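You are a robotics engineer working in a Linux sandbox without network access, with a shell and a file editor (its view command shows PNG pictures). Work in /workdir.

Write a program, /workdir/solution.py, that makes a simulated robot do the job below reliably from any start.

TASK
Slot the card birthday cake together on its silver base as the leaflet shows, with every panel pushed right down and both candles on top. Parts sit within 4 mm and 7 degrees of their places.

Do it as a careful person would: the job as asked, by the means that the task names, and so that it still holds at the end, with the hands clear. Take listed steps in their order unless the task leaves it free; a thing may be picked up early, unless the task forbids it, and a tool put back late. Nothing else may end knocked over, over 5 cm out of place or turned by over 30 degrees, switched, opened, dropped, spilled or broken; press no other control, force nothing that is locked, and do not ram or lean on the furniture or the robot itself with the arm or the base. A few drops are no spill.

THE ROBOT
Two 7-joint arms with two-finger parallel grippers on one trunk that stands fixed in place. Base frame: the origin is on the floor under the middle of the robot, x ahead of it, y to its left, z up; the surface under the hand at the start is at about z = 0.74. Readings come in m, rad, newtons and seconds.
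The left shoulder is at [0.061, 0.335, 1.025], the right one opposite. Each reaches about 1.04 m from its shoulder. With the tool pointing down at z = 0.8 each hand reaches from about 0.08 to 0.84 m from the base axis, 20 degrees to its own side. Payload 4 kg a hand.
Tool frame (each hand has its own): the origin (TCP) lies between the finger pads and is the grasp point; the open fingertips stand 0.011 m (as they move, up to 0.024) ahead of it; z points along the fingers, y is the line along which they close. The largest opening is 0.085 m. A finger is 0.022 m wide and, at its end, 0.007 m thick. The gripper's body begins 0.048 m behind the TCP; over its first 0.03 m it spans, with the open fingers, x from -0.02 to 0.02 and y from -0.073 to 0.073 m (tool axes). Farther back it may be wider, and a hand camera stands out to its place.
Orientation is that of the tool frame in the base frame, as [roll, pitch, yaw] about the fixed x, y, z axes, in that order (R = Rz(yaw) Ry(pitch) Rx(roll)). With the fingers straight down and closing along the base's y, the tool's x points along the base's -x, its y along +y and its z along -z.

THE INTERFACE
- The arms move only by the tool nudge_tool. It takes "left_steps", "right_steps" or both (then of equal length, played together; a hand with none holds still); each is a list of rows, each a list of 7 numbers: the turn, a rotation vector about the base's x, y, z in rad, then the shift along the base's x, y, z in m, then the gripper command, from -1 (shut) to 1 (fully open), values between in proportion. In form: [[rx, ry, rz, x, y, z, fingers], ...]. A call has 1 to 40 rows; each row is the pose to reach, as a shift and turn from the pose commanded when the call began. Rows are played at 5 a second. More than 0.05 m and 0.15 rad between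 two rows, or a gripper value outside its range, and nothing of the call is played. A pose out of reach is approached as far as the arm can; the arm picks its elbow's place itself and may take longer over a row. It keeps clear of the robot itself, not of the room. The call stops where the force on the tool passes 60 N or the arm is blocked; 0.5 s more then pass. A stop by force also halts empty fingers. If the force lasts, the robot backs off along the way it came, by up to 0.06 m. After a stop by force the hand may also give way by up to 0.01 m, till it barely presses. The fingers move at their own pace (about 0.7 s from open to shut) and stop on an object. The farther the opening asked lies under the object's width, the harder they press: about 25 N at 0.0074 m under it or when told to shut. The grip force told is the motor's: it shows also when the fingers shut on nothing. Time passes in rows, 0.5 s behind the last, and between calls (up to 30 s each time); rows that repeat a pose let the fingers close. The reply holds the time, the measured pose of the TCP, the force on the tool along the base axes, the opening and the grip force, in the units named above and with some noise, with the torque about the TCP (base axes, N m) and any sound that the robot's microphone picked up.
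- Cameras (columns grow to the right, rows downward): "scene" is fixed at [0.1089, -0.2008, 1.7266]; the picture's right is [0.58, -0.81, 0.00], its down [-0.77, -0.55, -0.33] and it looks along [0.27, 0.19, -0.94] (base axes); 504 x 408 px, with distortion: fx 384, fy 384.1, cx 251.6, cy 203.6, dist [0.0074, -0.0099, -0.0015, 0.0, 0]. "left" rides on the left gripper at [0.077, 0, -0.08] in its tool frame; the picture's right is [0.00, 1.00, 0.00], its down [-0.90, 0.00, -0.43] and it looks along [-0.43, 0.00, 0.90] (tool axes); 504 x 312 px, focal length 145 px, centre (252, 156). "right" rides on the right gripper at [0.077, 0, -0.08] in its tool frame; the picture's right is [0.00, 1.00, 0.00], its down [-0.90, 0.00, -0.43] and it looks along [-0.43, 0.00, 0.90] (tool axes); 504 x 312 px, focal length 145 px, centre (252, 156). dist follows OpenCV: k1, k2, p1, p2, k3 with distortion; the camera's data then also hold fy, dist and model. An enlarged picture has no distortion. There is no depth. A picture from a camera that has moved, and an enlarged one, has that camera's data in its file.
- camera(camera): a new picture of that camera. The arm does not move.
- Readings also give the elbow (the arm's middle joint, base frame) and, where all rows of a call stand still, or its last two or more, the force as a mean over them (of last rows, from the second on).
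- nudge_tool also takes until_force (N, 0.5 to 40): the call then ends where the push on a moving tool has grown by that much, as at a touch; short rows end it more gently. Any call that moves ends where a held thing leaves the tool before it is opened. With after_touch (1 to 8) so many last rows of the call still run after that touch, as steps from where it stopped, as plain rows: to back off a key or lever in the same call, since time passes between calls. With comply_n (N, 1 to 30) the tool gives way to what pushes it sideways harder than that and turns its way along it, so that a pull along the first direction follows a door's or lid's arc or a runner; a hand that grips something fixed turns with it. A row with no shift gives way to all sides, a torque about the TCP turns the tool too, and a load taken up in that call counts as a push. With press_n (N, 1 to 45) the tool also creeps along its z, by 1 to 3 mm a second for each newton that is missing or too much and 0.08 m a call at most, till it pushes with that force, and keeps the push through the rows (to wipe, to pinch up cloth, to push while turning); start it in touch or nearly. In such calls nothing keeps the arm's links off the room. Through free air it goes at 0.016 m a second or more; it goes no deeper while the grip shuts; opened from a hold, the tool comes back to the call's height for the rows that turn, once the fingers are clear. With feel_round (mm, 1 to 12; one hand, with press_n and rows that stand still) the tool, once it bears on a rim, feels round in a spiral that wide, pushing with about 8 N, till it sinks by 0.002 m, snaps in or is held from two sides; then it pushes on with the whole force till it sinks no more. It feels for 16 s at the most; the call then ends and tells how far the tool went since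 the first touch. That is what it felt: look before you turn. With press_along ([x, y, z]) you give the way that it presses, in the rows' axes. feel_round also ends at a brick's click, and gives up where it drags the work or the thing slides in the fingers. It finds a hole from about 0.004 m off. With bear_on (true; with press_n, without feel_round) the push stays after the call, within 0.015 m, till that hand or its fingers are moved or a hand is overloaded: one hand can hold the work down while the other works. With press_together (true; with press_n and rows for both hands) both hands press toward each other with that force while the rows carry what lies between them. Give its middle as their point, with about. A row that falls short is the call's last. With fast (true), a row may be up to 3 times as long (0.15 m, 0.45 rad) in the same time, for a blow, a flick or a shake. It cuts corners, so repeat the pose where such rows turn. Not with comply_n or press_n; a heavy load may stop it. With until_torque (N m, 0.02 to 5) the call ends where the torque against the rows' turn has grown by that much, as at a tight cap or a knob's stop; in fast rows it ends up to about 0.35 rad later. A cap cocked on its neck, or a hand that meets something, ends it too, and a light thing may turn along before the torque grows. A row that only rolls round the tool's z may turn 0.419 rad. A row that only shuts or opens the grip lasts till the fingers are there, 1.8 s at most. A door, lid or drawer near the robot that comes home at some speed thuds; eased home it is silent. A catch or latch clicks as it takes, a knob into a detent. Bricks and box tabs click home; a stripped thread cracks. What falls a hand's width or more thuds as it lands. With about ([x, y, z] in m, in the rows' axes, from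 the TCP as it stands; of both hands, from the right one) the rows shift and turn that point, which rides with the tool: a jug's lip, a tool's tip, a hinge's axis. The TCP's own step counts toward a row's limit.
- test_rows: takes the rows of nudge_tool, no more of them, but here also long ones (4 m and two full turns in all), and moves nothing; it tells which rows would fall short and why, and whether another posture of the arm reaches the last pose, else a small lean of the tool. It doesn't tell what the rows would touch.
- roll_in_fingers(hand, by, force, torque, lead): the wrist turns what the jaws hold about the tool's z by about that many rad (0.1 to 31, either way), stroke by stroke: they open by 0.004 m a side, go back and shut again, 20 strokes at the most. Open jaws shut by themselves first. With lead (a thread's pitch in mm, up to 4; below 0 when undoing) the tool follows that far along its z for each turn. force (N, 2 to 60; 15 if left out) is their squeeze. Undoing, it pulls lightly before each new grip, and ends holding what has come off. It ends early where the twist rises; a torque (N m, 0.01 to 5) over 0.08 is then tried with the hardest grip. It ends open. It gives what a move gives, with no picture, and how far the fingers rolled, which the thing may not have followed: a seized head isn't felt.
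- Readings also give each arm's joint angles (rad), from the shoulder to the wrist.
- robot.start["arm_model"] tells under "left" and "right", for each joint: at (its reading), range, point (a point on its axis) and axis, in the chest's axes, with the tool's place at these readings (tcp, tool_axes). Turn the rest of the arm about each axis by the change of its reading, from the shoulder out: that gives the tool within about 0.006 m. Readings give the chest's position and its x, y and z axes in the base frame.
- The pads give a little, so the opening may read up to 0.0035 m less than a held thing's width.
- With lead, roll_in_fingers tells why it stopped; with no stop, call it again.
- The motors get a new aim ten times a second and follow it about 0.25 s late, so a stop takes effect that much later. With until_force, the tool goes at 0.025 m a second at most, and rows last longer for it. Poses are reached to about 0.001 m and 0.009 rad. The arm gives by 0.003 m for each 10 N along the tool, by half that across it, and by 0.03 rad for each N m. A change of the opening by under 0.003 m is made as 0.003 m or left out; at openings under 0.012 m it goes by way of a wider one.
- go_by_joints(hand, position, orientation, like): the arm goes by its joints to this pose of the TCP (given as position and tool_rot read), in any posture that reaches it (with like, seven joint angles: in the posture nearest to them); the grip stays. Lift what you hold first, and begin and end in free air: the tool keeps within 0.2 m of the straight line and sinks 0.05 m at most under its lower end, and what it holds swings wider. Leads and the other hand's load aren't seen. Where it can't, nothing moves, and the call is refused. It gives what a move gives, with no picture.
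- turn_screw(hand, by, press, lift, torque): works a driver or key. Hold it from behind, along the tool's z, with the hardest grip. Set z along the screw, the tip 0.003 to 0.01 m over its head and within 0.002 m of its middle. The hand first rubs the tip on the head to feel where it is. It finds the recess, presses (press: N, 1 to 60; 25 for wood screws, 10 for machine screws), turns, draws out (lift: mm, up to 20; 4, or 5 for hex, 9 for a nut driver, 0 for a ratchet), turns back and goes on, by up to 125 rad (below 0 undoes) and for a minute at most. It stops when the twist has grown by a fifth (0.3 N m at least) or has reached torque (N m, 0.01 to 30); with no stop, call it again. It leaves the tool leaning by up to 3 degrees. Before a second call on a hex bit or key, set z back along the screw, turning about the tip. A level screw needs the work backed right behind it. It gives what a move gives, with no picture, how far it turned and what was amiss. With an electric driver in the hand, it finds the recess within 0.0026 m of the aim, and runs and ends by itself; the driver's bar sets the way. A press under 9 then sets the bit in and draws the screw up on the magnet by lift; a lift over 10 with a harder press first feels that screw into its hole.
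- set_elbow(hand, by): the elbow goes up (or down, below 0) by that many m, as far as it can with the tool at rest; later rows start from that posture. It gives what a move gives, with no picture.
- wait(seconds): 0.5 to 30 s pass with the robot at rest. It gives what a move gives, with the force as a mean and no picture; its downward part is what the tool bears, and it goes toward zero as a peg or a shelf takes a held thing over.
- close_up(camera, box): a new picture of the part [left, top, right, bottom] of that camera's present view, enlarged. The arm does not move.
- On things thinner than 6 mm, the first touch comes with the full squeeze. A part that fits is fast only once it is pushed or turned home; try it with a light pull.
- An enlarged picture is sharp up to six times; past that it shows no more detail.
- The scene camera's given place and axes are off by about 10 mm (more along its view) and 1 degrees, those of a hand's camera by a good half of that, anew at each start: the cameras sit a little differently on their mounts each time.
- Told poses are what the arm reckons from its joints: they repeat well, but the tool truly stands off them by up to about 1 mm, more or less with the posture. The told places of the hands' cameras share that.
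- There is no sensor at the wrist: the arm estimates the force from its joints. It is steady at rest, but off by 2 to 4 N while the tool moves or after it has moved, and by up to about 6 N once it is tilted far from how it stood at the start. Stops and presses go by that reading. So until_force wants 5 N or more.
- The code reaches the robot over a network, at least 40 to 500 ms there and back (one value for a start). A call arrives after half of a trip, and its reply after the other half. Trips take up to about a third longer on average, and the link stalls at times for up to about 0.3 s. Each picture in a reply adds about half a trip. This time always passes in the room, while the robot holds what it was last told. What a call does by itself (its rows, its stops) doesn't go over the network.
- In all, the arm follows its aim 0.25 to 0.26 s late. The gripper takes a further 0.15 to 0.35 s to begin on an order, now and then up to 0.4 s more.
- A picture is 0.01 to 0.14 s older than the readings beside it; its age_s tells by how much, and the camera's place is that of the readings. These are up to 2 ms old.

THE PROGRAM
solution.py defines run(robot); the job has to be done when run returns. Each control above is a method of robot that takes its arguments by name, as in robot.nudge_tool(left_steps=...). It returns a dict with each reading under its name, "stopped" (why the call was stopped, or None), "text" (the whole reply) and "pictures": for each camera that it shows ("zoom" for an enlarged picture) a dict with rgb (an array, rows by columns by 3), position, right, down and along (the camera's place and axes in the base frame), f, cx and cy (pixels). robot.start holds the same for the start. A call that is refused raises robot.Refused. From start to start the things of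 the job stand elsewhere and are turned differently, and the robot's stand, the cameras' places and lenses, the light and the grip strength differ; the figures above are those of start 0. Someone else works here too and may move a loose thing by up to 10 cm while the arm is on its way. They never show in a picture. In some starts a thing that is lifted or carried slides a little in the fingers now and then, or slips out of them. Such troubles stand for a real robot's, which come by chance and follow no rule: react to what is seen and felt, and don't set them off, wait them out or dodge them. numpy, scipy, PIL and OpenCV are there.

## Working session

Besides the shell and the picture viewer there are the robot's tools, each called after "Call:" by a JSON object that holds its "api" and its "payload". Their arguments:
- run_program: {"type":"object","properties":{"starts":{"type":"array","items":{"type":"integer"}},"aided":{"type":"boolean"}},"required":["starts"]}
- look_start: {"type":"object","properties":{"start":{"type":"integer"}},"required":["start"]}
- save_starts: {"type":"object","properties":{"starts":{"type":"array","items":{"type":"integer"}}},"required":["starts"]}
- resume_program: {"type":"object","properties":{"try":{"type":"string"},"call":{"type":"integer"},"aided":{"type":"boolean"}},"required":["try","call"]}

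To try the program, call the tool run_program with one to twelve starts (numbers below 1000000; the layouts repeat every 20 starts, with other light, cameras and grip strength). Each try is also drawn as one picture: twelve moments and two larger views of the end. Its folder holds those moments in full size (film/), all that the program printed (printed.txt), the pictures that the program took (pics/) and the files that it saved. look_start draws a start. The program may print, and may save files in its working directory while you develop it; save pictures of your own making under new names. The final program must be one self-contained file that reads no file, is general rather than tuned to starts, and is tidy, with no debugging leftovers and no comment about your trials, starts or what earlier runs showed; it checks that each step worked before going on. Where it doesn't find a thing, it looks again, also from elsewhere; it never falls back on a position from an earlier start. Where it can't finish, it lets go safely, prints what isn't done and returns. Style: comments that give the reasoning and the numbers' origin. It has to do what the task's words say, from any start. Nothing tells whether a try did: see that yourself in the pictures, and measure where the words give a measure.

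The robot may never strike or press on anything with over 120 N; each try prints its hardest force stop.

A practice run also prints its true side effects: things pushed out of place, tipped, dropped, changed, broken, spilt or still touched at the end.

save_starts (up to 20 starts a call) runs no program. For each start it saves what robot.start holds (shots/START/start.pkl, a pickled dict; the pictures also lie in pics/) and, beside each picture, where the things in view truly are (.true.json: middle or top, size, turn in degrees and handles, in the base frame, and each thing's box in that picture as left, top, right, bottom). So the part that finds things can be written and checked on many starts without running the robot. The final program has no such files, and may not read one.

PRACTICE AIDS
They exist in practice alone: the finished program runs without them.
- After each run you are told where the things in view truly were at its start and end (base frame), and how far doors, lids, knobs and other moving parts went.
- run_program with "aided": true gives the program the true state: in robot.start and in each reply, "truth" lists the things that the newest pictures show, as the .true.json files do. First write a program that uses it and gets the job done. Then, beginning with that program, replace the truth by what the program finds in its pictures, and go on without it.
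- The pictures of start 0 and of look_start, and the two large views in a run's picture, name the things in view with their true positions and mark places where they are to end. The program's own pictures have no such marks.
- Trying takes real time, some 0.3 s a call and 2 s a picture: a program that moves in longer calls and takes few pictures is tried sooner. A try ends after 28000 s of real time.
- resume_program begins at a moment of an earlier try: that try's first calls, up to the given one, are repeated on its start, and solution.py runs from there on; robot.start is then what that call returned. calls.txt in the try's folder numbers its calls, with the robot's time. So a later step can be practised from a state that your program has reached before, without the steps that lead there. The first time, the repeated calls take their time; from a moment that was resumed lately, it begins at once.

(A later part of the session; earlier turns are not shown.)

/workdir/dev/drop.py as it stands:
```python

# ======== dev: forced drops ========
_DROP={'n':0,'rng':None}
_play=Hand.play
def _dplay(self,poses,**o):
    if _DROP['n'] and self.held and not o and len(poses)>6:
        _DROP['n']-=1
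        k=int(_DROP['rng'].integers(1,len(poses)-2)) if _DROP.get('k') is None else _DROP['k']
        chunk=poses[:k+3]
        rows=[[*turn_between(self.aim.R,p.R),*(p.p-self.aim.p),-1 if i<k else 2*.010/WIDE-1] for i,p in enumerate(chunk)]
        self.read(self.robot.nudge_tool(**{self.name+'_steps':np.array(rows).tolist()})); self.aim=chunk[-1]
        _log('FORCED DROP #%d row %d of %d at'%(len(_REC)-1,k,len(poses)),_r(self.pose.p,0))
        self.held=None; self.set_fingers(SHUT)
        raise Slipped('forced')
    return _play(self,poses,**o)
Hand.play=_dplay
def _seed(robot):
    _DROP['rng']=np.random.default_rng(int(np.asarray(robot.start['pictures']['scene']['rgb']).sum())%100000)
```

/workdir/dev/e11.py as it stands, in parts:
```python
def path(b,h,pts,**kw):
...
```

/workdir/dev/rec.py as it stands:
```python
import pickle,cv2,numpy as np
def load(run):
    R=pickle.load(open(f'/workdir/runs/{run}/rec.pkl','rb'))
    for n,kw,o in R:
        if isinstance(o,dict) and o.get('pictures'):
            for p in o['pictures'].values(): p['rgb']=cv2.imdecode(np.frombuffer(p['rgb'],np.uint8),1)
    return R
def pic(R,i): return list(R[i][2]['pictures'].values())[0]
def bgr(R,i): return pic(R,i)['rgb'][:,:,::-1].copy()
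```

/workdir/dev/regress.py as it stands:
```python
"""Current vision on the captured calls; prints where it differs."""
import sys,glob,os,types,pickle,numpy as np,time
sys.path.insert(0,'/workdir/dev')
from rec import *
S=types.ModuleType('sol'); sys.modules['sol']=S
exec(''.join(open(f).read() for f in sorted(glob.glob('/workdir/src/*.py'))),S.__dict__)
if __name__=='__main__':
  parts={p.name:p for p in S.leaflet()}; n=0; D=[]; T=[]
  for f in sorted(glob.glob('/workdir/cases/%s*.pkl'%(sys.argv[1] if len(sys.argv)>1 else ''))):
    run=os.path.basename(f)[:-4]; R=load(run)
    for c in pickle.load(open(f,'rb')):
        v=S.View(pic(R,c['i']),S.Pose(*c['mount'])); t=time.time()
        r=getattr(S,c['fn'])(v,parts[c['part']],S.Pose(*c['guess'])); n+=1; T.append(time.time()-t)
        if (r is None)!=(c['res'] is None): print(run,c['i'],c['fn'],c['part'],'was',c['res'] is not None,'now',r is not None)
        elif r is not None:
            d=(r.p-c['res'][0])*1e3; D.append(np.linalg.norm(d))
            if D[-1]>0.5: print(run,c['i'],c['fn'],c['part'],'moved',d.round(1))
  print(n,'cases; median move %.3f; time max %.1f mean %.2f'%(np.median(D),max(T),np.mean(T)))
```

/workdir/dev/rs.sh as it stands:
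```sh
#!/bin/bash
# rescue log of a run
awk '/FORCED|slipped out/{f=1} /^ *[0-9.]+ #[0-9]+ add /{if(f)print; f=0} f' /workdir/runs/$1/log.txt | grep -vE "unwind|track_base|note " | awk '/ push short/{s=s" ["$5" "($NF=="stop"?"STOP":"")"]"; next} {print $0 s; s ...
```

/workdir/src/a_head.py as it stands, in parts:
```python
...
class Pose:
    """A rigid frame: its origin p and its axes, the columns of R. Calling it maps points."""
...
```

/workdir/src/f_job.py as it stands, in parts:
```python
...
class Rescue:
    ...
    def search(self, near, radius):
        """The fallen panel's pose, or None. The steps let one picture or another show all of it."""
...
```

```bash
cd /workdir && for s in 5 7; do echo == $s; dev/rs.sh 042_start$s | grep -v "match_fallen None" | cut -c1-150 | head -75; done
```

```text
== 5
 163.8 FORCED DROP #86 row 1 of 12 at [391, 255, 952]
 165.1 TROUBLE #87 forced
 230.2 #127 retrieve medium pink panel False 
 241.6 #132 survey medium pink panel [([-26, 292], -89), ([-76, 289], -90), ([-130, 289], -90)] 
 245.2 #134 match_standing from guess [0.5, -0.7, 0] yaw -90.0 err [0.1, -0.2, 1] tyaw -90.0 ttilt 1 
 257.2 #138 take medium pink panel None  [0.2 ]
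 265.8 #144 lower medium pink panel True  [-0.4 ] [-0.3 ]
 274.7 #150 press_down medium pink panel True  [5.2 STOP]
 274.7 #150 add medium pink panel None (1.6s)
 298.4 FORCED DROP #161 row 2 of 12 at [354, 212, 925]
 299.7 TROUBLE #162 forced
 341.6 #184 match_fallen at [331, 255, 776] up 1 tilt 144 score 0.59 err [-2.9, -0.8, 6] tyaw -90.0 ttilt 3 
 366.5 #198 match_fallen at [441, -13, 786] up 3 tilt 144 score 0.64 err [106.9, -269.4, 16.1] tyaw -90.0 ttilt 3 
 385.6 #206 match_fallen at [381, -54, 784] up 0 tilt 144 score 0.81 err [47, -310.3, 14.8] tyaw -90.0 ttilt 3 
 403.1 #212 retrieve low pink panel False (2.6s)
 414.5 #217 survey low pink panel [([-83, 291], -90), ([-138, 290], -90)] 
 418.1 #219 match_standing from guess [1, -0.7, 0] yaw -90.0 err [0.1, -0.9, 1] tyaw -90.0 ttilt 3 
 430.0 #223 take low pink panel None  [-0.3 ]
 438.5 #229 lower low pink panel True  [0.4 ] [0.1 ]
 446.8 #235 press_down low pink panel True  [4.9 ]
 446.8 #235 add low pink panel None (3.5s)
 627.4 FORCED DROP #329 row 11 of 16 at [392, -8, 914]
 628.7 TROUBLE #330 forced
 743.0 #376 match_fallen at [396, -58, 841] up -100 tilt 2 score 0.76 err [-1.1, -2.1, 0.3] tyaw -22.0 ttilt 0 
 780.3 #393 retrieve low cream panel False (7.2s)
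 786.8 #396 press_down low cream panel False  [-0.1 ]
 791.1 #399 survey low cream panel [([88, 291], -90), ([33, 290], -91), ([-21, 290], -90), ([-76, 290], -90), ([-130, 291], -90), ([-131, -256], -105)
 794.7 #401 match_standing None 
 797.7 #403 match_standing None 
 800.2 #405 match_standing None 
 802.7 #407 match_standing None 
 805.1 #409 match_standing None 
 807.9 #411 survey low cream panel [([88, -290], -90), ([33, -290], -90), ([-21, -290], -89), ([-76, -290], -90), ([-133, -290], -90), ([-132, 255], -
 811.5 #413 match_standing None 
 813.9 #415 match_standing from guess [-2, -0.3, 0] yaw 90.1 err [-0.1, -0.6, 0.5] tyaw -90.0 ttilt 0 
 826.6 #419 take low cream panel None  [0.3 ]
 836.6 #425 lower low cream panel True  [-0.1 ] [0.2 ]
 845.4 #431 press_down low cream panel True  [4.6 ]
 845.4 #431 add low cream panel None (8.6s)
== 7
 176.0 FORCED DROP #96 row 8 of 12 at [536, 16, 953]
 177.9 TROUBLE #97 forced
 188.1 #101 match_fallen at [501, 82, 764] up -179 tilt 96 score 0.86 err [0.1, -0.5, 3.1] tyaw -89.0 ttilt 97 
 189.9 #103 match_fallen at [501, 82, 763] up -178 tilt 98 score 0.88 err [-0, -0.4, 2.1] tyaw -89.0 ttilt 97 
 213.1 #110 shove right [519, -6, 768] -> [549, 129] floor False goal [485, 177] cost 92  [-0.3 ] [-0.5 ]
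 213.1 #111 match_fallen at [487, 89, 761] up -151 tilt 94 score 0.85 err [-0.2, -0.1, 1.3] tyaw -62.0 ttilt 93 
 235.5 #118 shove left [495, 25, 762] -> [457, 95] floor True goal [467, 167] cost 121  [3.2 ] [0.0 ]
 235.5 #119 match_fallen at [482, 105, 760] up -159 tilt 94 score 0.89 err [-0, -0.3, 0.8] tyaw -70.0 ttilt 94 
 255.0 #125 shove left [498, 20, 762] -> [490, 92] floor True goal [468, 167] cost 101  [3.3 ] [0.2 ]
 255.0 #126 match_fallen at [477, 139, 758] up -156 tilt 92 score 0.87 err [0.9, 0.1, 1.1] tyaw -66.0 ttilt 91 
 275.2 #132 shove left [536, 126, 753] -> [485, 191] floor False goal [420, 182] cost 34  [0.2 ] [-0.0 ]
 275.2 #133 match_fallen at [471, 138, 758] up -153 tilt 94 score 0.88 err [0.6, 0, 0.8] tyaw -63.0 ttilt 94 
 294.9 #139 shove left [530, 123, 753] -> [471, 191] floor False goal [399, 184] cost 23  [-0.1 ] [-0.2 ]
 294.9 #140 match_fallen at [471, 139, 753] up -153 tilt 90 score 0.88 err [0.3, -0.1, 1.8] tyaw -63.0 ttilt 90 
 315.8 #146 shove left [529, 131, 750] -> [468, 200] floor True goal [399, 183] cost 11  [3.3 ] [-0.1 ]
 315.8 #147 match_fallen at [464, 139, 753] up -149 tilt 90 score 0.87 err [-0.3, -0.6, 1.6] tyaw -59.0 ttilt 90 
 335.0 #153 shove left [524, 134, 750] -> [467, 191] floor True goal [405, 174] cost 21  [3.2 ] [0.3 ]
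 335.0 #154 match_fallen at [455, 141, 753] up -146 tilt 90 score 0.86 err [0.8, -0.9, 1.7] tyaw -56.0 ttilt 90 
 353.6 #160 shove left [515, 139, 750] -> [457, 191] floor True goal [397, 172] cost 15  [3.3 ] [0.0 ]
 353.6 #161 match_fallen at [447, 142, 753] up -143 tilt 90 score 0.87 err [0.5, 0, 1.8] tyaw -53.0 ttilt 90 
 372.4 #167 shove left [507, 143, 750] -> [450, 188] floor True goal [396, 166] cost 15  [3.4 ] [0.1 ]
 372.4 #168 match_fallen at [436, 144, 753] up -139 tilt 90 score 0.89 err [0.2, -0.2, 1.6] tyaw -49.0 ttilt 90 
 391.1 #174 shove left [496, 149, 750] -> [442, 187] floor True goal [394, 163] cost 18  [3.2 ] [0.1 ]
 391.1 #175 match_fallen at [430, 142, 752] up -136 tilt 90 score 0.88 err [0.3, -0.1, 1.4] tyaw -46.0 ttilt 90 
 409.5 #181 shove left [490, 150, 750] -> [437, 183] floor True goal [394, 157] cost 22  [3.2 ] [0.5 ]
 409.5 #182 match_fallen at [422, 142, 752] up -133 tilt 90 score 0.88 err [-0.1, -0.6, 1.3] tyaw -43.0 ttilt 90 
 428.5 #188 shove left [445, 80, 750] -> [475, 135] floor True goal [430, 171] cost 23  [3.3 ] [1.3 ]
 428.5 #189 match_fallen at [433, 164, 753] up -109 tilt 90 score 0.87 err [0.9, -0.3, 1.5] tyaw -19.0 ttilt 90 
 449.1 #195 shove left [523, 158, 750] -> [474, 175] floor True goal [392, 169] cost 4  [3.3 ] [0.1 ]
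 449.1 #196 match_fallen at [394, 170, 753] up -96 tilt 90 score 0.90 err [0.5, -0, 1.7] tyaw -6.0 ttilt 90 
 468.7 TROUBLE #202 it slipped out of the fingers [12.9 STOP] [0.5 STOP]
 473.3 #203 scoop False left width 0.0 
 479.0 #205 match_fallen at [394, 169, 753] up -96 tilt 90 score 0.90 err [0.6, -0.1, 1.7] tyaw -6.0 ttilt 90 
 497.5 #211 shove left [330, 146, 743] -> [327, 168] floor False goal [392, 175] cost 2  [-0.0 ] [-0.2 ]
 497.5 #212 match_fallen at [393, 172, 752] up -105 tilt 90 score 0.90 err [0.3, -0.6, 1.5] tyaw -15.0 ttilt 90 
 518.0 TROUBLE #218 it slipped out of the fingers [11.8 STOP] [-0.2 STOP]
 522.6 #219 scoop False left width 0.0 
 528.3 #221 match_fallen at [393, 172, 753] up -105 tilt 90 score 0.89 err [0.5, -0.6, 1.8] tyaw -15.0 ttilt 90 
 546.7 #227 shove left [462, 127, 750] -> [462, 141] floor True goal [392, 174] cost 1  [3.4 ] [-0.4 ]
 546.7 #228 match_fallen at [392, 172, 753] up -105 tilt 90 score 0.90 err [0.8, -0.2, 1.6] tyaw -15.0 ttilt 90 
 568.6 #234 shove left [441, 129, 750] -> [442, 143] floor True goal [391, 175] cost 1  [3.4 ] [0.1 ]
 568.6 #235 match_fallen at [392, 173, 753] up -102 tilt 90 score 0.89 err [1, -0.1, 1.7] tyaw -12.0 ttilt 90 
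 590.2 #241 shove left [413, 223, 750] -> [411, 211] floor True goal [391, 170] cost 1  [3.2 ] [0.1 ]
 590.2 #242 match_fallen at [391, 170, 753] up -103 tilt 90 score 0.91 err [0.4, 0.3, 1.7] tyaw -13.0 ttilt 90 
 611.5 #248 shove left [395, 111, 750] -> [398, 123] floor True goal [391, 174] cost 1  [3.2 ] [-0.4 ]
 611.5 #249 match_fallen at [391, 174, 753] up -102 tilt 90 score 0.90 err [0.9, -0.7, 1.8] tyaw -12.0 ttilt 90 
 635.3 TROUBLE #255 it slipped out of the fingers [11.9 STOP] [0.1 STOP]
 639.9 #256 scoop False left width 0.0 
 645.6 #258 match_fallen at [389, 177, 753] up -99 tilt 90 score 0.89 err [0.4, -0.8, 1.7] tyaw -8.0 ttilt 90 
 665.8 TROUBLE #264 it slipped out of the fingers [13.6 STOP] [0.3 STOP]
 670.4 #265 scoop False left width 0.0 
 676.0 #267 match_fallen at [386, 180, 753] up -100 tilt 90 score 0.89 err [0.9, -0, 1.7] tyaw -10.0 ttilt 90 
 694.4 #273 shove left [342, 128, 743] -> [350, 145] floor False goal [391, 186] cost 1  [-0.1 ] [0.5 ]
 694.4 #274 match_fallen at [390, 184, 753] up -104 tilt 90 score 0.89 err [0.4, -0.2, 1.5] tyaw -14.0 ttilt 90 
 716.9 TROUBLE #280 it slipped out of the fingers [14.2 STOP] [0.2 STOP]
 721.5 #281 scoop False left width 0.0 
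 727.2 #283 match_fallen at [389, 184, 753] up -104 tilt 90 score 0.90 err [0.1, -0.3, 1.7] tyaw -14.0 ttilt 90 
 745.2 #289 shove left [382, 127, 750] -> [390, 141] floor True goal [392, 190] cost 1  [3.4 STOP] [0.3 ]
 745.2 #290 match_fallen at [391, 190, 753] up -103 tilt 90 score 0.89 err [0.3, 0, 1.8] tyaw -13.0 ttilt 90 
 767.5 TROUBLE #296 it slipped out of the fingers [13.7 STOP] [0.8 STOP]
 772.1 #297 scoop False left width 0.0 
 777.6 #299 match_fallen at [391, 189, 753] up -103 tilt 90 score 0.89 err [0.4, -0.2, 1.9] tyaw -13.0 ttilt 90 
 797.7 TROUBLE #305 it slipped out of the fingers [11.8 STOP] [0.5 STOP]
 802.3 #306 scoop False left width 0.0 
 807.9 #308 match_fallen at [388, 193, 753] up -100 tilt 90 score 0.90 err [0.9, 0.1, 1.7] tyaw -10.0 ttilt 90 
 828.0 TROUBLE #314 it slipped out of the fingers [12.9 STOP] [0.5 STOP]
 832.6 #315 scoop False left width 0.0 
 838.2 #317 match_fallen at [388, 192, 753] up -100 tilt 90 score 0.90 err [1, -0.3, 1.8] tyaw -10.0 ttilt 90 
 856.0 TROUBLE #325 the base is not in view [3.4 STOP] [-0.2 ]
 856.0 #325 shove left [369, 246, 750] -> [394, 234] floor True goal [391, 191] cost 2 
 856.0 #326 match_fallen at [388, 192, 752] up -101 tilt 90 score 0.88 err [0.9, -0.5, 1.1] tyaw -10.0 ttilt 90 
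 874.4 #334 shove left [340, 143, 743] -> [346, 156] floor False goal [392, 196] cost 2  [-0.0 ] [0.3 ]
 874.4 #335 match_fallen at [390, 194, 753] up -105 tilt 88 score 0.87 err [0.8, -0.1, 2] tyaw -15.0 ttilt 90 
 874.4 TROUBLE #335 the fallen medium pink panel could not be picked up
```

```bash
cd /workdir && for s in 11 12 4; do echo == $s; dev/rs.sh 042_start$s | grep -v "match_fallen None" | cut -c1-150 | head -45; done
```

```text
== 11
  96.6 FORCED DROP #42 row 2 of 12 at [539, 164, 979]
  98.1 TROUBLE #43 forced
 160.0 #78 retrieve tall pink panel False (2.2s)
 172.3 #83 survey tall pink panel [] 
 175.1 #85 survey tall pink panel [([84, 292], -90), ([33, 290], -90), ([-21, 290], -90), ([-70, 291], -90), ([-122, 290], -90)] 
 179.2 #87 match_standing from guess [0.4, -0.7, 0] yaw 90.1 err [-1, 0.8, 1] tyaw -90.0 ttilt 3 
 191.9 #91 take tall pink panel None  [-0.4 ]
 201.6 #97 lower tall pink panel True  [0.1 ] [-0.1 ]
 210.8 #103 press_down tall pink panel True  [4.8 ]
 210.8 #103 add tall pink panel None (3.3s)
 320.0 FORCED DROP #158 row 8 of 12 at [383, 206, 912]
 321.1 TROUBLE #159 forced
 327.4 TROUBLE #161 the left hand did not get there: out of reach
== 12
  85.0 FORCED DROP #42 row 4 of 12 at [565, 281, 980]
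  86.2 TROUBLE #43 forced
 146.9 #83 retrieve tall pink panel False (2.5s)
 158.6 #88 survey tall pink panel [([53, 276], -91), ([-22, 289], -90), ([-71, 290], -90), ([-126, 289], -90)] 
 162.0 #90 match_standing None 
 164.2 #92 match_standing None 
 166.4 #94 match_standing None 
 168.7 #96 match_standing None 
 170.5 #98 survey tall pink panel [] 
 173.9 #101 survey tall pink panel [([52, 277], -91), ([-23, 290], -90), ([-74, 289], -90), ([-127, 290], -90)] 
 176.3 #103 match_standing None 
 178.5 #105 match_standing None 
 180.7 #107 match_standing None 
 182.9 #109 match_standing None 
 184.4 #111 survey tall pink panel [] 
 188.1 #114 survey tall pink panel [([53, 277], -89), ([-21, 289], -90), ([-69, 289], -90), ([-122, 289], -90)] 
 190.6 #116 match_standing None 
 192.8 #118 match_standing None 
 195.1 #120 match_standing None 
 197.3 #122 match_standing None 
 199.2 #124 survey tall pink panel [] 
 445.7 #270 retrieve tall pink panel False (6.4s)
 445.7 TROUBLE #270 the tall pink panel was not found
== 4
  84.4 FORCED DROP #42 row 8 of 12 at [414, 65, 978]
  85.4 TROUBLE #43 forced
  95.6 #47 match_fallen at [384, 125, 765] up 180 tilt 90 score 0.85 err [-1.3, -0.5, 1.7] tyaw -90.0 ttilt 90 
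  97.2 #49 match_fallen at [384, 125, 764] up 180 tilt 90 score 0.82 err [-1.8, -0.5, 1.3] tyaw -90.0 ttilt 90 
 118.6 #57 shove left [436, 83, 763] -> [411, 182] floor True goal [328, 205] cost 99  [3.2 ] [1.2 ]
 118.6 #58 match_fallen at [367, 188, 762] up -174 tilt 92 score 0.82 err [-1.4, -0.4, 1.3] tyaw -84.0 ttilt 92 
 143.6 #65 shove right [417, 235, 751] -> [312, 250] floor True goal [309, 194] cost 100  [3.4 ] [1.3 ]
 143.6 #66 match_fallen at [345, 179, 763] up -125 tilt 88 score 0.84 err [-1, 0.1, 2.8] tyaw -35.0 ttilt 88 
 168.5 #73 shove left [435, 146, 763] -> [339, 214] floor True goal [251, 214] cost 14  [3.3 ] [0.0 ]
 168.5 #74 match_fallen at [302, 197, 753] up -117 tilt 90 score 0.83 err [-1.6, -0.8, 1.5] tyaw -27.0 ttilt 90 
 187.4 #80 shove left [388, 207, 751] -> [310, 225] floor True goal [246, 197] cost 26  [3.2 STOP] [0.3 ]
 187.4 #81 match_fallen at [266, 192, 753] up -101 tilt 90 score 0.80 err [-1.6, -0.5, 1.7] tyaw -11.0 ttilt 90 
 205.0 #87 shove left [333, 158, 751] -> [298, 174] floor True goal [241, 206] cost 14  [3.3 STOP] [1.6 STOP]
 205.0 #88 match_fallen at [254, 197, 753] up -102 tilt 90 score 0.84 err [-0.6, -0.2, 1.7] tyaw -12.0 ttilt 90 
 226.7 #95 shove right [227, 128, 751] -> [232, 156] floor True goal [259, 217] cost 11  [3.1 ] [-0.4 ]
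 226.7 #96 match_fallen at [259, 216, 753] up -106 tilt 90 score 0.82 err [-0.9, 0.3, 2] tyaw -16.0 ttilt 90 
 246.7 #103 shove left [356, 218, 751] -> [331, 225] floor True goal [242, 217] cost 2  [3.4 ] [1.1 ]
 246.7 #104 match_fallen at [244, 218, 754] up -99 tilt 90 score 0.79 err [-0.7, 0.1, 3.1] tyaw -9.0 ttilt 90 
 268.7 #111 shove right [174, 208, 744] -> [173, 224] floor False goal [243, 221] cost 1  [-0.2 ] [-0.0 ]
 268.7 #112 match_fallen at [243, 220, 753] up -104 tilt 90 score 0.84 err [-0.9, 0.1, 2.1] tyaw -14.0 ttilt 90 
 296.7 TROUBLE #119 it slipped out of the fingers [13.5 STOP] [0.3 STOP]
 301.3 #120 scoop False left width 0.0 
 307.2 #122 match_fallen at [243, 219, 753] up -104 tilt 90 score 0.84 err [-1.1, -0.6, 1.8] tyaw -14.0 ttilt 90 
 327.2 TROUBLE #128 it slipped out of the fingers [11.7 STOP] [0.1 STOP]
 331.8 #129 scoop False left width 0.0 
 337.6 #131 match_fallen at [241, 224, 753] up -101 tilt 90 score 0.85 err [-1.4, -0.3, 1.7] tyaw -11.0 ttilt 90 
 362.4 #138 scoop True left width 2.3  [11.6 STOP] [0.2 STOP]
 370.1 #141 match_held None 
 371.8 #143 match_held None 
 385.7 TROUBLE #153 the fingers missed it [4.5 STOP] [-0.4 ]
 393.0 #157 match_fallen at [387, 254, 774] up 88 tilt 58 score 0.79 err [-1.3, -1.7, 1.3] tyaw 178.0 ttilt 58 
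 411.2 #163 shove left [433, 302, 797] -> [319, 277] floor False goal [317, 220] cost 191  [-0.3 ] [-0.0 ]
 417.0 #170 match_fallen at [390, 257, 753] up 90 tilt 90 score 0.77 err [-0.4, -0.9, 1.5] tyaw -180.0 ttilt 90 
 418.8 #172 match_fallen at [389, 258, 752] up 90 tilt 90 score 0.78 err [-0.9, -0.3, 1.5] tyaw -180.0 ttilt 90 
 435.2 #178 shove left [484, 259, 751] -> [464, 264] floor True goal [378, 259] cost 254  [3.4 ] [0.3 ]
 435.2 #179 match_fallen at [385, 259, 751] up 90 tilt 90 score 0.58 err [-2.1, 0.5, 0] tyaw -180.0 ttilt 90 
 451.9 #185 shove left [480, 255, 751] -> [462, 260] floor True goal [376, 260] cost 254  [3.4 ] [1.0 ]
 451.9 #186 match_fallen at [378, 261, 752] up 90 tilt 90 score 0.62 err [-1.2, 0.2, 1.1] tyaw -180.0 ttilt 90 
 469.6 #192 shove left [444, 206, 751] -> [448, 224] floor True goal [378, 264] cost 253  [3.3 ] [1.3 ]
 469.6 #193 match_fallen at [378, 259, 752] up 94 tilt 90 score 0.65 err [-1.9, 0.1, 1.1] tyaw -176.0 ttilt 90 
 491.6 #199 shove left [462, 214, 751] -> [457, 229] floor True goal [374, 263] cost 250  [3.4 ] [0.0 ]
 491.6 #200 match_fallen at [378, 257, 752] up 104 tilt 90 score 0.73 err [-0.7, 0.2, 1.2] tyaw -166.0 ttilt 90 
 514.0 #207 shove right [308, 261, 751] -> [307, 215] floor True goal [371, 235] cost 219  [3.5 ] [1.1 ]
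 514.0 #208 match_fallen at [376, 238, 753] up 108 tilt 90 score 0.82 err [-1.7, 0.3, 2.1] tyaw -162.0 ttilt 90 
 534.8 #215 shove left [472, 216, 751] -> [457, 240] floor True goal [366, 243] cost 217  [3.3 ] [0.2 ]
```

```bash
cd /workdir && cat > dev/t20.py <<'E'
# scoop details
import sys; sys.path.insert(0,'/workdir/dev')
from regress import *
import re
run=sys.argv[1]; R=load(run)
for l in open('/workdir/runs/%s/log.txt'%run):
    m=re.search(r'#(\d+) scoop (\w+) (\w+)',l)
    if not m: continue
    i=int(m.group(1)); h=m.group(3); print(l.strip())
    for k in range(i-6,i+1):
        n,kw,o=R[k]
        if n!='nudge_tool': continue
        P=S.Pose(o[h+'_position'],S.Rotation.from_euler('xyz',o[h+'_tool_rot']).as_matrix()); w=o[h+'_width']
        tips=[P([0,s*w/2,.024]) for s in (1,-1)]; tip=min(tips,key=lambda t:t[2])
        rows=np.array(kw[h+'_steps'])
        print('   ',k,len(rows),'cmd',np.round(rows[-1,3:6]*1e3,1),'tip',np.round(tip*1e3,1),'w %.1f'%(w*1e3),'F',o[h+'_ft_force'],(o['stopped'] or '')[:50])
E
python dev/t20.py 042_start1; python dev/t20.py 042_start4;  python dev/t20.py 042_start7 | head -24
```

```text
433.1 #188 scoop False left width 0.0
    183 32 cmd [-203.2 -193.4 -272.9] tip [263.7 128.8 770.4] w 12.8 F [-1.7, 1.2, -0.4] 
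    184 10 cmd [  0.   0. -40.] tip [265.  127.  743.9] w 12.8 F [-0.7, -0.3, 4.2] stopped in row 9 (left hand): the force on the too
    185 7 cmd [-0.8 21.4  1. ] tip [263.7 133.5 744.9] w 12.8 F [-1.8, 0.2, 3.8] stopped in row 4 (left hand): the force on the too
    186 1 cmd [0. 0. 0.] tip [264.6 137.1 749.2] w 0.0 F [-2.0, -0.5, 0.0] 
    187 21 cmd [  0.   0. 100.] tip [263.9 137.  849.3] w 0.0 F [-1.1, 0.6, -0.3] 
    188 20 cmd [103.8  48.2 128.2] tip [363.7 166.  967.3] w 0.0 F [-0.7, -0.3, 0.8] 
463.2 #197 scoop True left width 2.4
    192 32 cmd [-203.2 -190.2 -272.9] tip [263.9 131.7 770.4] w 12.8 F [-1.4, 0.1, -0.1] 
    193 10 cmd [  0.   0. -40.] tip [264.3 131.7 744.7] w 12.8 F [-0.7, 1.0, 3.1] stopped in row 8 (left hand): the force on the too
    194 7 cmd [-0.1 19.9  1. ] tip [263.7 150.8 745.9] w 12.8 F [-1.6, -1.3, 4.5] 
    195 1 cmd [0. 0. 0.] tip [264.7 153.9 749.3] w 5.6 F [0.9, 1.8, 5.2] 
    196 21 cmd [  0.   0. 100.] tip [264.9 154.6 849.3] w 2.4 F [-1.2, 0.4, -0.4] 
    197 19 cmd [103.2  30.2 127.5] tip [362.5 166.3 967.4] w 2.4 F [0.1, 0.2, -0.3] 
301.3 #120 scoop False left width 0.0
    115 32 cmd [-200.9 -235.7 -272.9] tip [213.5 161.7 770.6] w 12.9 F [0.1, -1.4, 1.2] 
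    116 10 cmd [  0.   0. -40.] tip [212.8 160.1 743.9] w 13.2 F [0.0, -1.8, 4.2] stopped in row 9 (left hand): the force on the too
    117 7 cmd [ 0.3 21.   1. ] tip [213.1 164.3 745.3] w 12.9 F [-0.7, -0.5, 3.3] stopped in row 3 (left hand): the force on the too
    118 1 cmd [0. 0. 0.] tip [214.5 167.2 749.2] w 0.0 F [-1.0, -0.6, 0.6] 
    119 21 cmd [  0.   0. 100.] tip [213.9 167.  849.5] w 0.0 F [-0.6, 0.5, 0.1] 
    120 20 cmd [100.9  92.7 128.1] tip [310.9 240.7 967.1] w 0.0 F [-2.0, 0.7, 0.6] 
331.8 #129 scoop False left width 0.0
    124 32 cmd [-200.9 -236.3 -272.9] tip [212.8 160.5 770.3] w 12.9 F [-0.4, 0.0, 0.3] 
    125 10 cmd [  0.   0. -40.] tip [212.7 157.8 742. ] w 13.5 F [-1.5, -2.9, 3.8] stopped in row 9 (left hand): the force on the too
    126 7 cmd [ 0.3 22.6  1. ] tip [213.5 168.8 743.3] w 13.2 F [0.1, -1.7, 2.5] stopped in row 5 (left hand): the force on the too
    127 1 cmd [0. 0. 0.] tip [214.  172.1 748.2] w 0.0 F [-2.1, -2.9, 1.2] 
    128 21 cmd [  0.   0. 100.] tip [213.8 172.3 847.7] w 0.0 F [-0.7, 0.3, 0.2] 
    129 20 cmd [100.5  88.1 130.1] tip [311.  241.6 967.8] w 0.0 F [-0.6, 0.4, -0.1] 
362.4 #138 scoop True left width 2.3
    133 32 cmd [-200.9 -232.3 -272.9] tip [213.  164.2 769.8] w 12.9 F [-0.1, -0.4, 1.6] 
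    134 10 cmd [  0.   0. -40.] tip [212.8 162.9 741.9] w 13.5 F [-1.8, -1.2, 4.1] stopped in row 9 (left hand): the force on the too
    135 7 cmd [ 0.2 21.6  1. ] tip [213.  173.8 743.3] w 13.2 F [-1.4, 0.6, 2.4] stopped in row 5 (left hand): the force on the too
    136 1 cmd [0. 0. 0.] tip [214.  177.5 748.8] w 2.6 F [-1.5, 0.7, 6.3] 
    137 21 cmd [  0.   0. 100.] tip [213.5 176.5 846.4] w 2.3 F [0.7, -0.8, -0.4] 
    138 19 cmd [101.   83.2 130.1] tip [310.4 240.8 967.6] w 2.3 F [-0.6, 0.4, 0.1] 
473.3 #203 scoop False left width 0.0
    198 32 cmd [-206.5 -194.6 -272.9] tip [362.1 125.6 769.7] w 12.9 F [1.3, -1.4, 1.6] 
    199 10 cmd [  0.   0. -40.] tip [361.6 123.8 743.2] w 13.3 F [0.6, -2.4, 4.7] stopped in row 9 (left hand): the force on the too
    200 7 cmd [ 0.8 21.8  1. ] tip [363.2 128.  744.9] w 12.9 F [1.2, -0.8, 3.5] stopped in row 3 (left hand): the force on the too
    201 1 cmd [0. 0. 0.] tip [363.8 131.  748.9] w 0.0 F [0.8, -1.2, 1.1] 
    202 21 cmd [  0.   0. 100.] tip [364.  131.2 848.6] w 0.0 F [1.0, -1.5, 0.6] 
    203 20 cmd [105.7  52.3 128.5] tip [465.5 164.3 966.3] w 0.0 F [-0.3, -1.1, -0.2] 
522.6 #219 scoop False left width 0.0
    214 32 cmd [-206.  -188.3 -272.9] tip [362.4 131.7 770.4] w 12.9 F [1.9, -1.9, 1.5] 
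    215 10 cmd [  0.   0. -40.] tip [361.9 128.2 742.1] w 13.3 F [0.6, -0.5, 3.6] stopped in row 9 (left hand): the force on the too
    216 7 cmd [ 0.4 23.3  1. ] tip [362.3 134.6 742.9] w 13.3 F [0.4, -0.5, 3.4] stopped in row 4 (left hand): the force on the too
    217 1 cmd [0. 0. 0.] tip [363.3 138.1 747.7] w 0.0 F [0.4, -2.3, 1.1] 
    218 21 cmd [  0.   0. 100.] tip [363.1 137.6 847.9] w 0.0 F [0.9, -2.3, 1.2] 
    219 20 cmd [106.1  45.3 130.3] tip [465.1 164.3 967.6] w 0.0 F [-0.2, -1.3, 0.2] 
639.9 #256 scoop False left width 0.0
    251 32 cmd [-206.1 -188.2 -272.9] tip [362.5 132.4 770.3] w 12.9 F [1.2, -2.6, 2.7] 
    252 10 cmd [  0.   0. -40.] tip [362.3 129.3 742.1] w 13.3 F [0.7, -2.7, 5.8] stopped in row 9 (left hand): the force on the too
    253 7 cmd [ 0.1 22.5  1. ] tip [362.5 137.4 743.3] w 13.3 F [2.6, -0.5, 3.7] stopped in row 4 (left hand): the force on the too
    254 1 cmd [0. 0. 0.] tip [363.4 140.8 747.6] w 0.0 F [0.7, -1.5, 1.2] 
    255 21 cmd [  0.   0. 100.] tip [363.2 140.6 847.6] w 0.0 F [0.8, -1.7, 1.0] 
    256 20 cmd [106.   42.7 129.9] tip [465.4 163.7 967. ] w 0.0 F [0.3, -0.9, 0.0] 
670.4 #265 scoop False left width 0.0
    260 32 cmd [-206.1 -186.9 -272.9] tip [362.1 133.4 770.4] w 12.9 F [1.4, -1.2, 0.6] 
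    261 10 cmd [  0.   0. -40.] tip [362.2 131.7 744.1] w 12.9 F [0.7, -2.2, 5.6] stopped in row 9 (left hand): the force on the too
```

```bash
cd /workdir && python - <<'E'
import sys; sys.path.insert(0,'/workdir/dev')
from regress import *
R=load('042_start11')
for k in range(158,162):
    n,kw,o=R[k]; print(k,n,{a:(np.round(b[-1],3).tolist(),len(b)) if a.endswith('steps') else b for a,b in kw.items()})
    print(o['text'][:600] if k>159 else '', o['left_position'],o['left_joint angles'],o['right_position'])
R=load('042_start12')
ks=[k for k in range(44,84) if R[k][0]=='close_up']
print([(k,np.round(R[k][2]['left_position'][:2],2).tolist()) for k in ks])
ims=[cv2.resize(bgr(R,k),(400,300)) for k in ks[:16]]
cv2.imwrite('view/a.png',np.vstack([np.hstack(ims[k:k+4]) for k in range(0,16,4)]))
print([t for t in R[60][2]['truth'] if 'tall pink' in t['name']])
E
```

```text
158 nudge_tool {'left_steps': ([-0.002, -0.0, -0.0, 0.139, -0.289, 0.122, -0.765], 11)}
 [0.3832, 0.2059, 0.9121] [0.799, 0.284, 0.546, 2.047, -0.195, 0.859, -1.712] [0.4645, -0.2944, 0.9923]
159 nudge_tool {'left_steps': ([0.0, 0.0, 0.0, 0.0, 0.0, 0.0, -1.0], 1)}
 [0.3832, 0.2059, 0.9121] [0.799, 0.286, 0.546, 2.046, -0.195, 0.86, -1.714] [0.4645, -0.2945, 0.9924]
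160 go_by_joints {'hand': 'right', 'position': [0.56, -0.48365690799023775, 1.0624885689810357], 'like': [np.float64(-0.2895379270253208), 0.3, 0, 1.6, 0, 1.3, 0], 'orientation': [3.141592653589793, 0.0, 2.220446049250313e-16]}
clock: 325.9
left_position: [0.3832, 0.2059, 0.9121]
left_tool_rot: [-3.141, 0.002, 1.569]
left_ft_force: [-1.3, 0.1, 1.0]
left_ft_torque: [-0.03, -0.16, 0.0]
left_width: 0.0
left_grasp_force: 22.2
left_joint angles: [0.799, 0.284, 0.546, 2.046, -0.195, 0.86, -1.714]
left_elbow: [0.149, 0.247, 1.4279]
right_position: [0.5602, -0.4843, 1.0623]
right_tool_rot: [-3.14, 0.0, -0.005]
right_ft_force: [0.1, 0.4, -0.4]
right_ft_torque: [0.01, -0.06, 0.03]
right_width: 0.0852
right_grasp_force: 0.1
right_joint angles: [-0.099, 0.529, 0.379, 1.117, -0.188, 1.527, 0.433]
right_elbow: [0.273, -0.3571, 1.3 [0.3832, 0.2059, 0.9121] [0.799, 0.284, 0.546, 2.046, -0.195, 0.86, -1.714] [0.5602, -0.4843, 1.0623]
161 nudge_tool {'left_steps': ([0.0, 0.0, 0.0, 0.0, 0.0, 0.068, -1.0], 3)}
clock: 327.4
left_position: [0.383, 0.2065, 0.9801]
left_tool_rot: [-3.141, 0.002, 1.571]
left_ft_force: [-0.7, -0.5, 0.5]
left_ft_torque: [0.14, -0.06, 0.07]
left_width: 0.0
left_grasp_force: 21.7
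left_joint angles: [0.841, 0.173, 0.564, 1.918, -0.106, 1.077, -1.805]
left_elbow: [0.115, 0.2781, 1.4389]
right_position: [0.5601, -0.4835, 1.0628]
right_tool_rot: [3.141, 0.0, -0.005]
right_ft_force: [0.2, 0.1, -0.2]
right_ft_torque: [0.03, -0.02, 0.03]
right_width: 0.0852
right_grasp_force: 0.1
right_joint angles: [-0.098, 0.529, 0.379, 1.117, -0.188, 1.527, 0.433]
right_elbow: [0.273, -0.3571, 1 [0.383, 0.2065, 0.9801] [0.841, 0.173, 0.564, 1.918, -0.106, 1.077, -1.805] [0.5601, -0.4835, 1.0628]Traceback (most recent call last):
  File "<stdin>", line 9, in <module>
KeyError: 'left_position'
```

View /workdir/view/a.png

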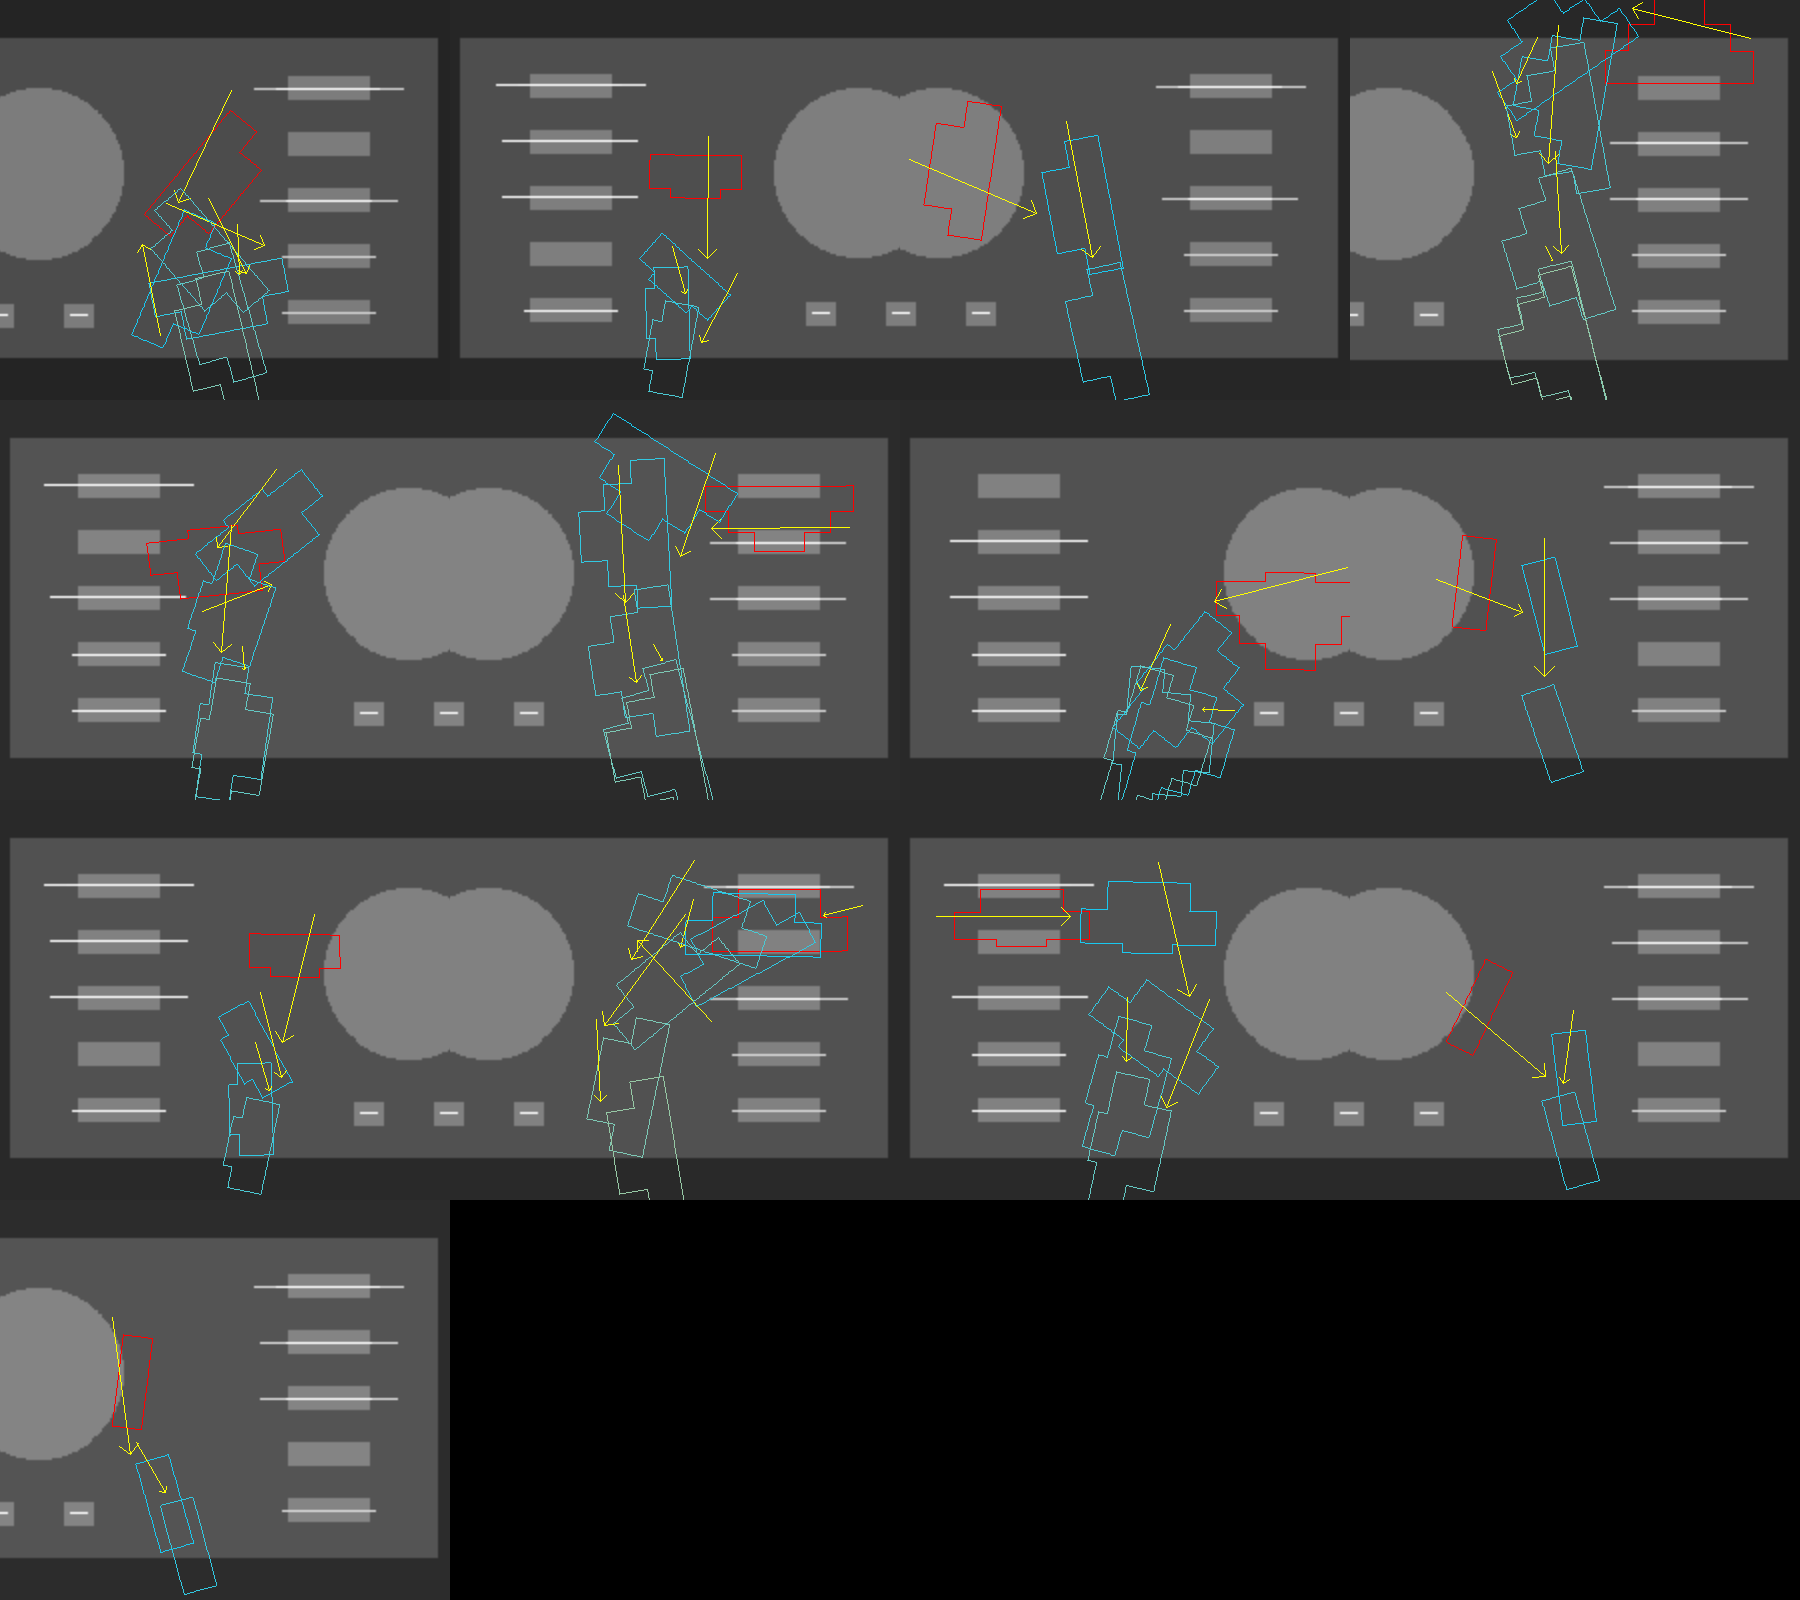

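```bash
cd /workdir && sed -i "s/self.read(self.robot.nudge_tool(\*\*{self.name+'_steps':np.array(rows).tolist()})); self.aim=chunk\[-1\]/rep=self.robot.nudge_tool(**{self.name+'_steps':np.array(rows).tolist()}); self.read(rep); self.aim=self.pose if rep['stopped'] else chunk[-1]/" dev/drop.py && python - <<'E'
import sys; sys.path.insert(0,'/workdir/dev')
from regress import *
import cv2
R=load('042_start12')
ks=[k for k in range(44,84) if R[k][0]=='close_up']
print([(k,np.round(pic(R,k)['position'][:2],2).tolist()) for k in ks])
ims=[cv2.resize(bgr(R,k),(360,270)) for k in ks[:12]]
cv2.imwrite('view/a.png',np.vstack([np.hstack(ims[k:k+4]) for k in range(0,12,4)]))
print([t for k in ks[:3] for t in R[k][2]['truth'] if 'tall pink' in t['name']][:1])
E
cat dev/regress.py | head -30
```

```text
[(47, [0.56, 0.28]), (49, [0.5, 0.28]), (51, [0.63, 0.28]), (53, [0.56, 0.19]), (55, [0.56, 0.37]), (57, [0.5, 0.19]), (59, [0.62, 0.19]), (61, [0.5, 0.37]), (63, [0.62, 0.37]), (65, [0.44, 0.28]), (67, [0.44, 0.19]), (69, [0.44, 0.37]), (71, [0.38, 0.28]), (73, [0.56, 0.1]), (75, [0.56, 0.46]), (77, [0.5, 0.1]), (79, [0.5, 0.46]), (81, [0.62, 0.1]), (83, [0.62, 0.46])]
[{'name': 'tall pink card panel', 'centre': [0.565, 0.384, 0.791], 'size': [0.148, 0.002, 0.097], 'yaw': -90.0, 'tilt': 33, 'foot_top_z': [0.75, 0.832]}]
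"""Current vision on the captured calls; prints where it differs."""
import sys,glob,os,types,pickle,numpy as np,time
sys.path.insert(0,'/workdir/dev')
from rec import *
S=types.ModuleType('sol'); sys.modules['sol']=S
exec(''.join(open(f).read() for f in sorted(glob.glob('/workdir/src/*.py'))),S.__dict__)
if __name__=='__main__':
  parts={p.name:p for p in S.leaflet()}; n=0; D=[]; T=[]
  for f in sorted(glob.glob('/workdir/cases/%s*.pkl'%(sys.argv[1] if len(sys.argv)>1 else ''))):
    run=os.path.basename(f)[:-4]; R=load(run)
    for c in pickle.load(open(f,'rb')):
        v=S.View(pic(R,c['i']),S.Pose(*c['mount'])); t=time.time()
        r=getattr(S,c['fn'])(v,parts[c['part']],S.Pose(*c['guess'])); n+=1; T.append(time.time()-t)
        if (r is None)!=(c['res'] is None): print(run,c['i'],c['fn'],c['part'],'was',c['res'] is not None,'now',r is not None)
        elif r is not None:
            d=(r.p-c['res'][0])*1e3; D.append(np.linalg.norm(d))
            if D[-1]>0.5: print(run,c['i'],c['fn'],c['part'],'moved',d.round(1))
  print(n,'cases; median move %.3f; time max %.1f mean %.2f'%(np.median(D),max(T),np.mean(T)))
```

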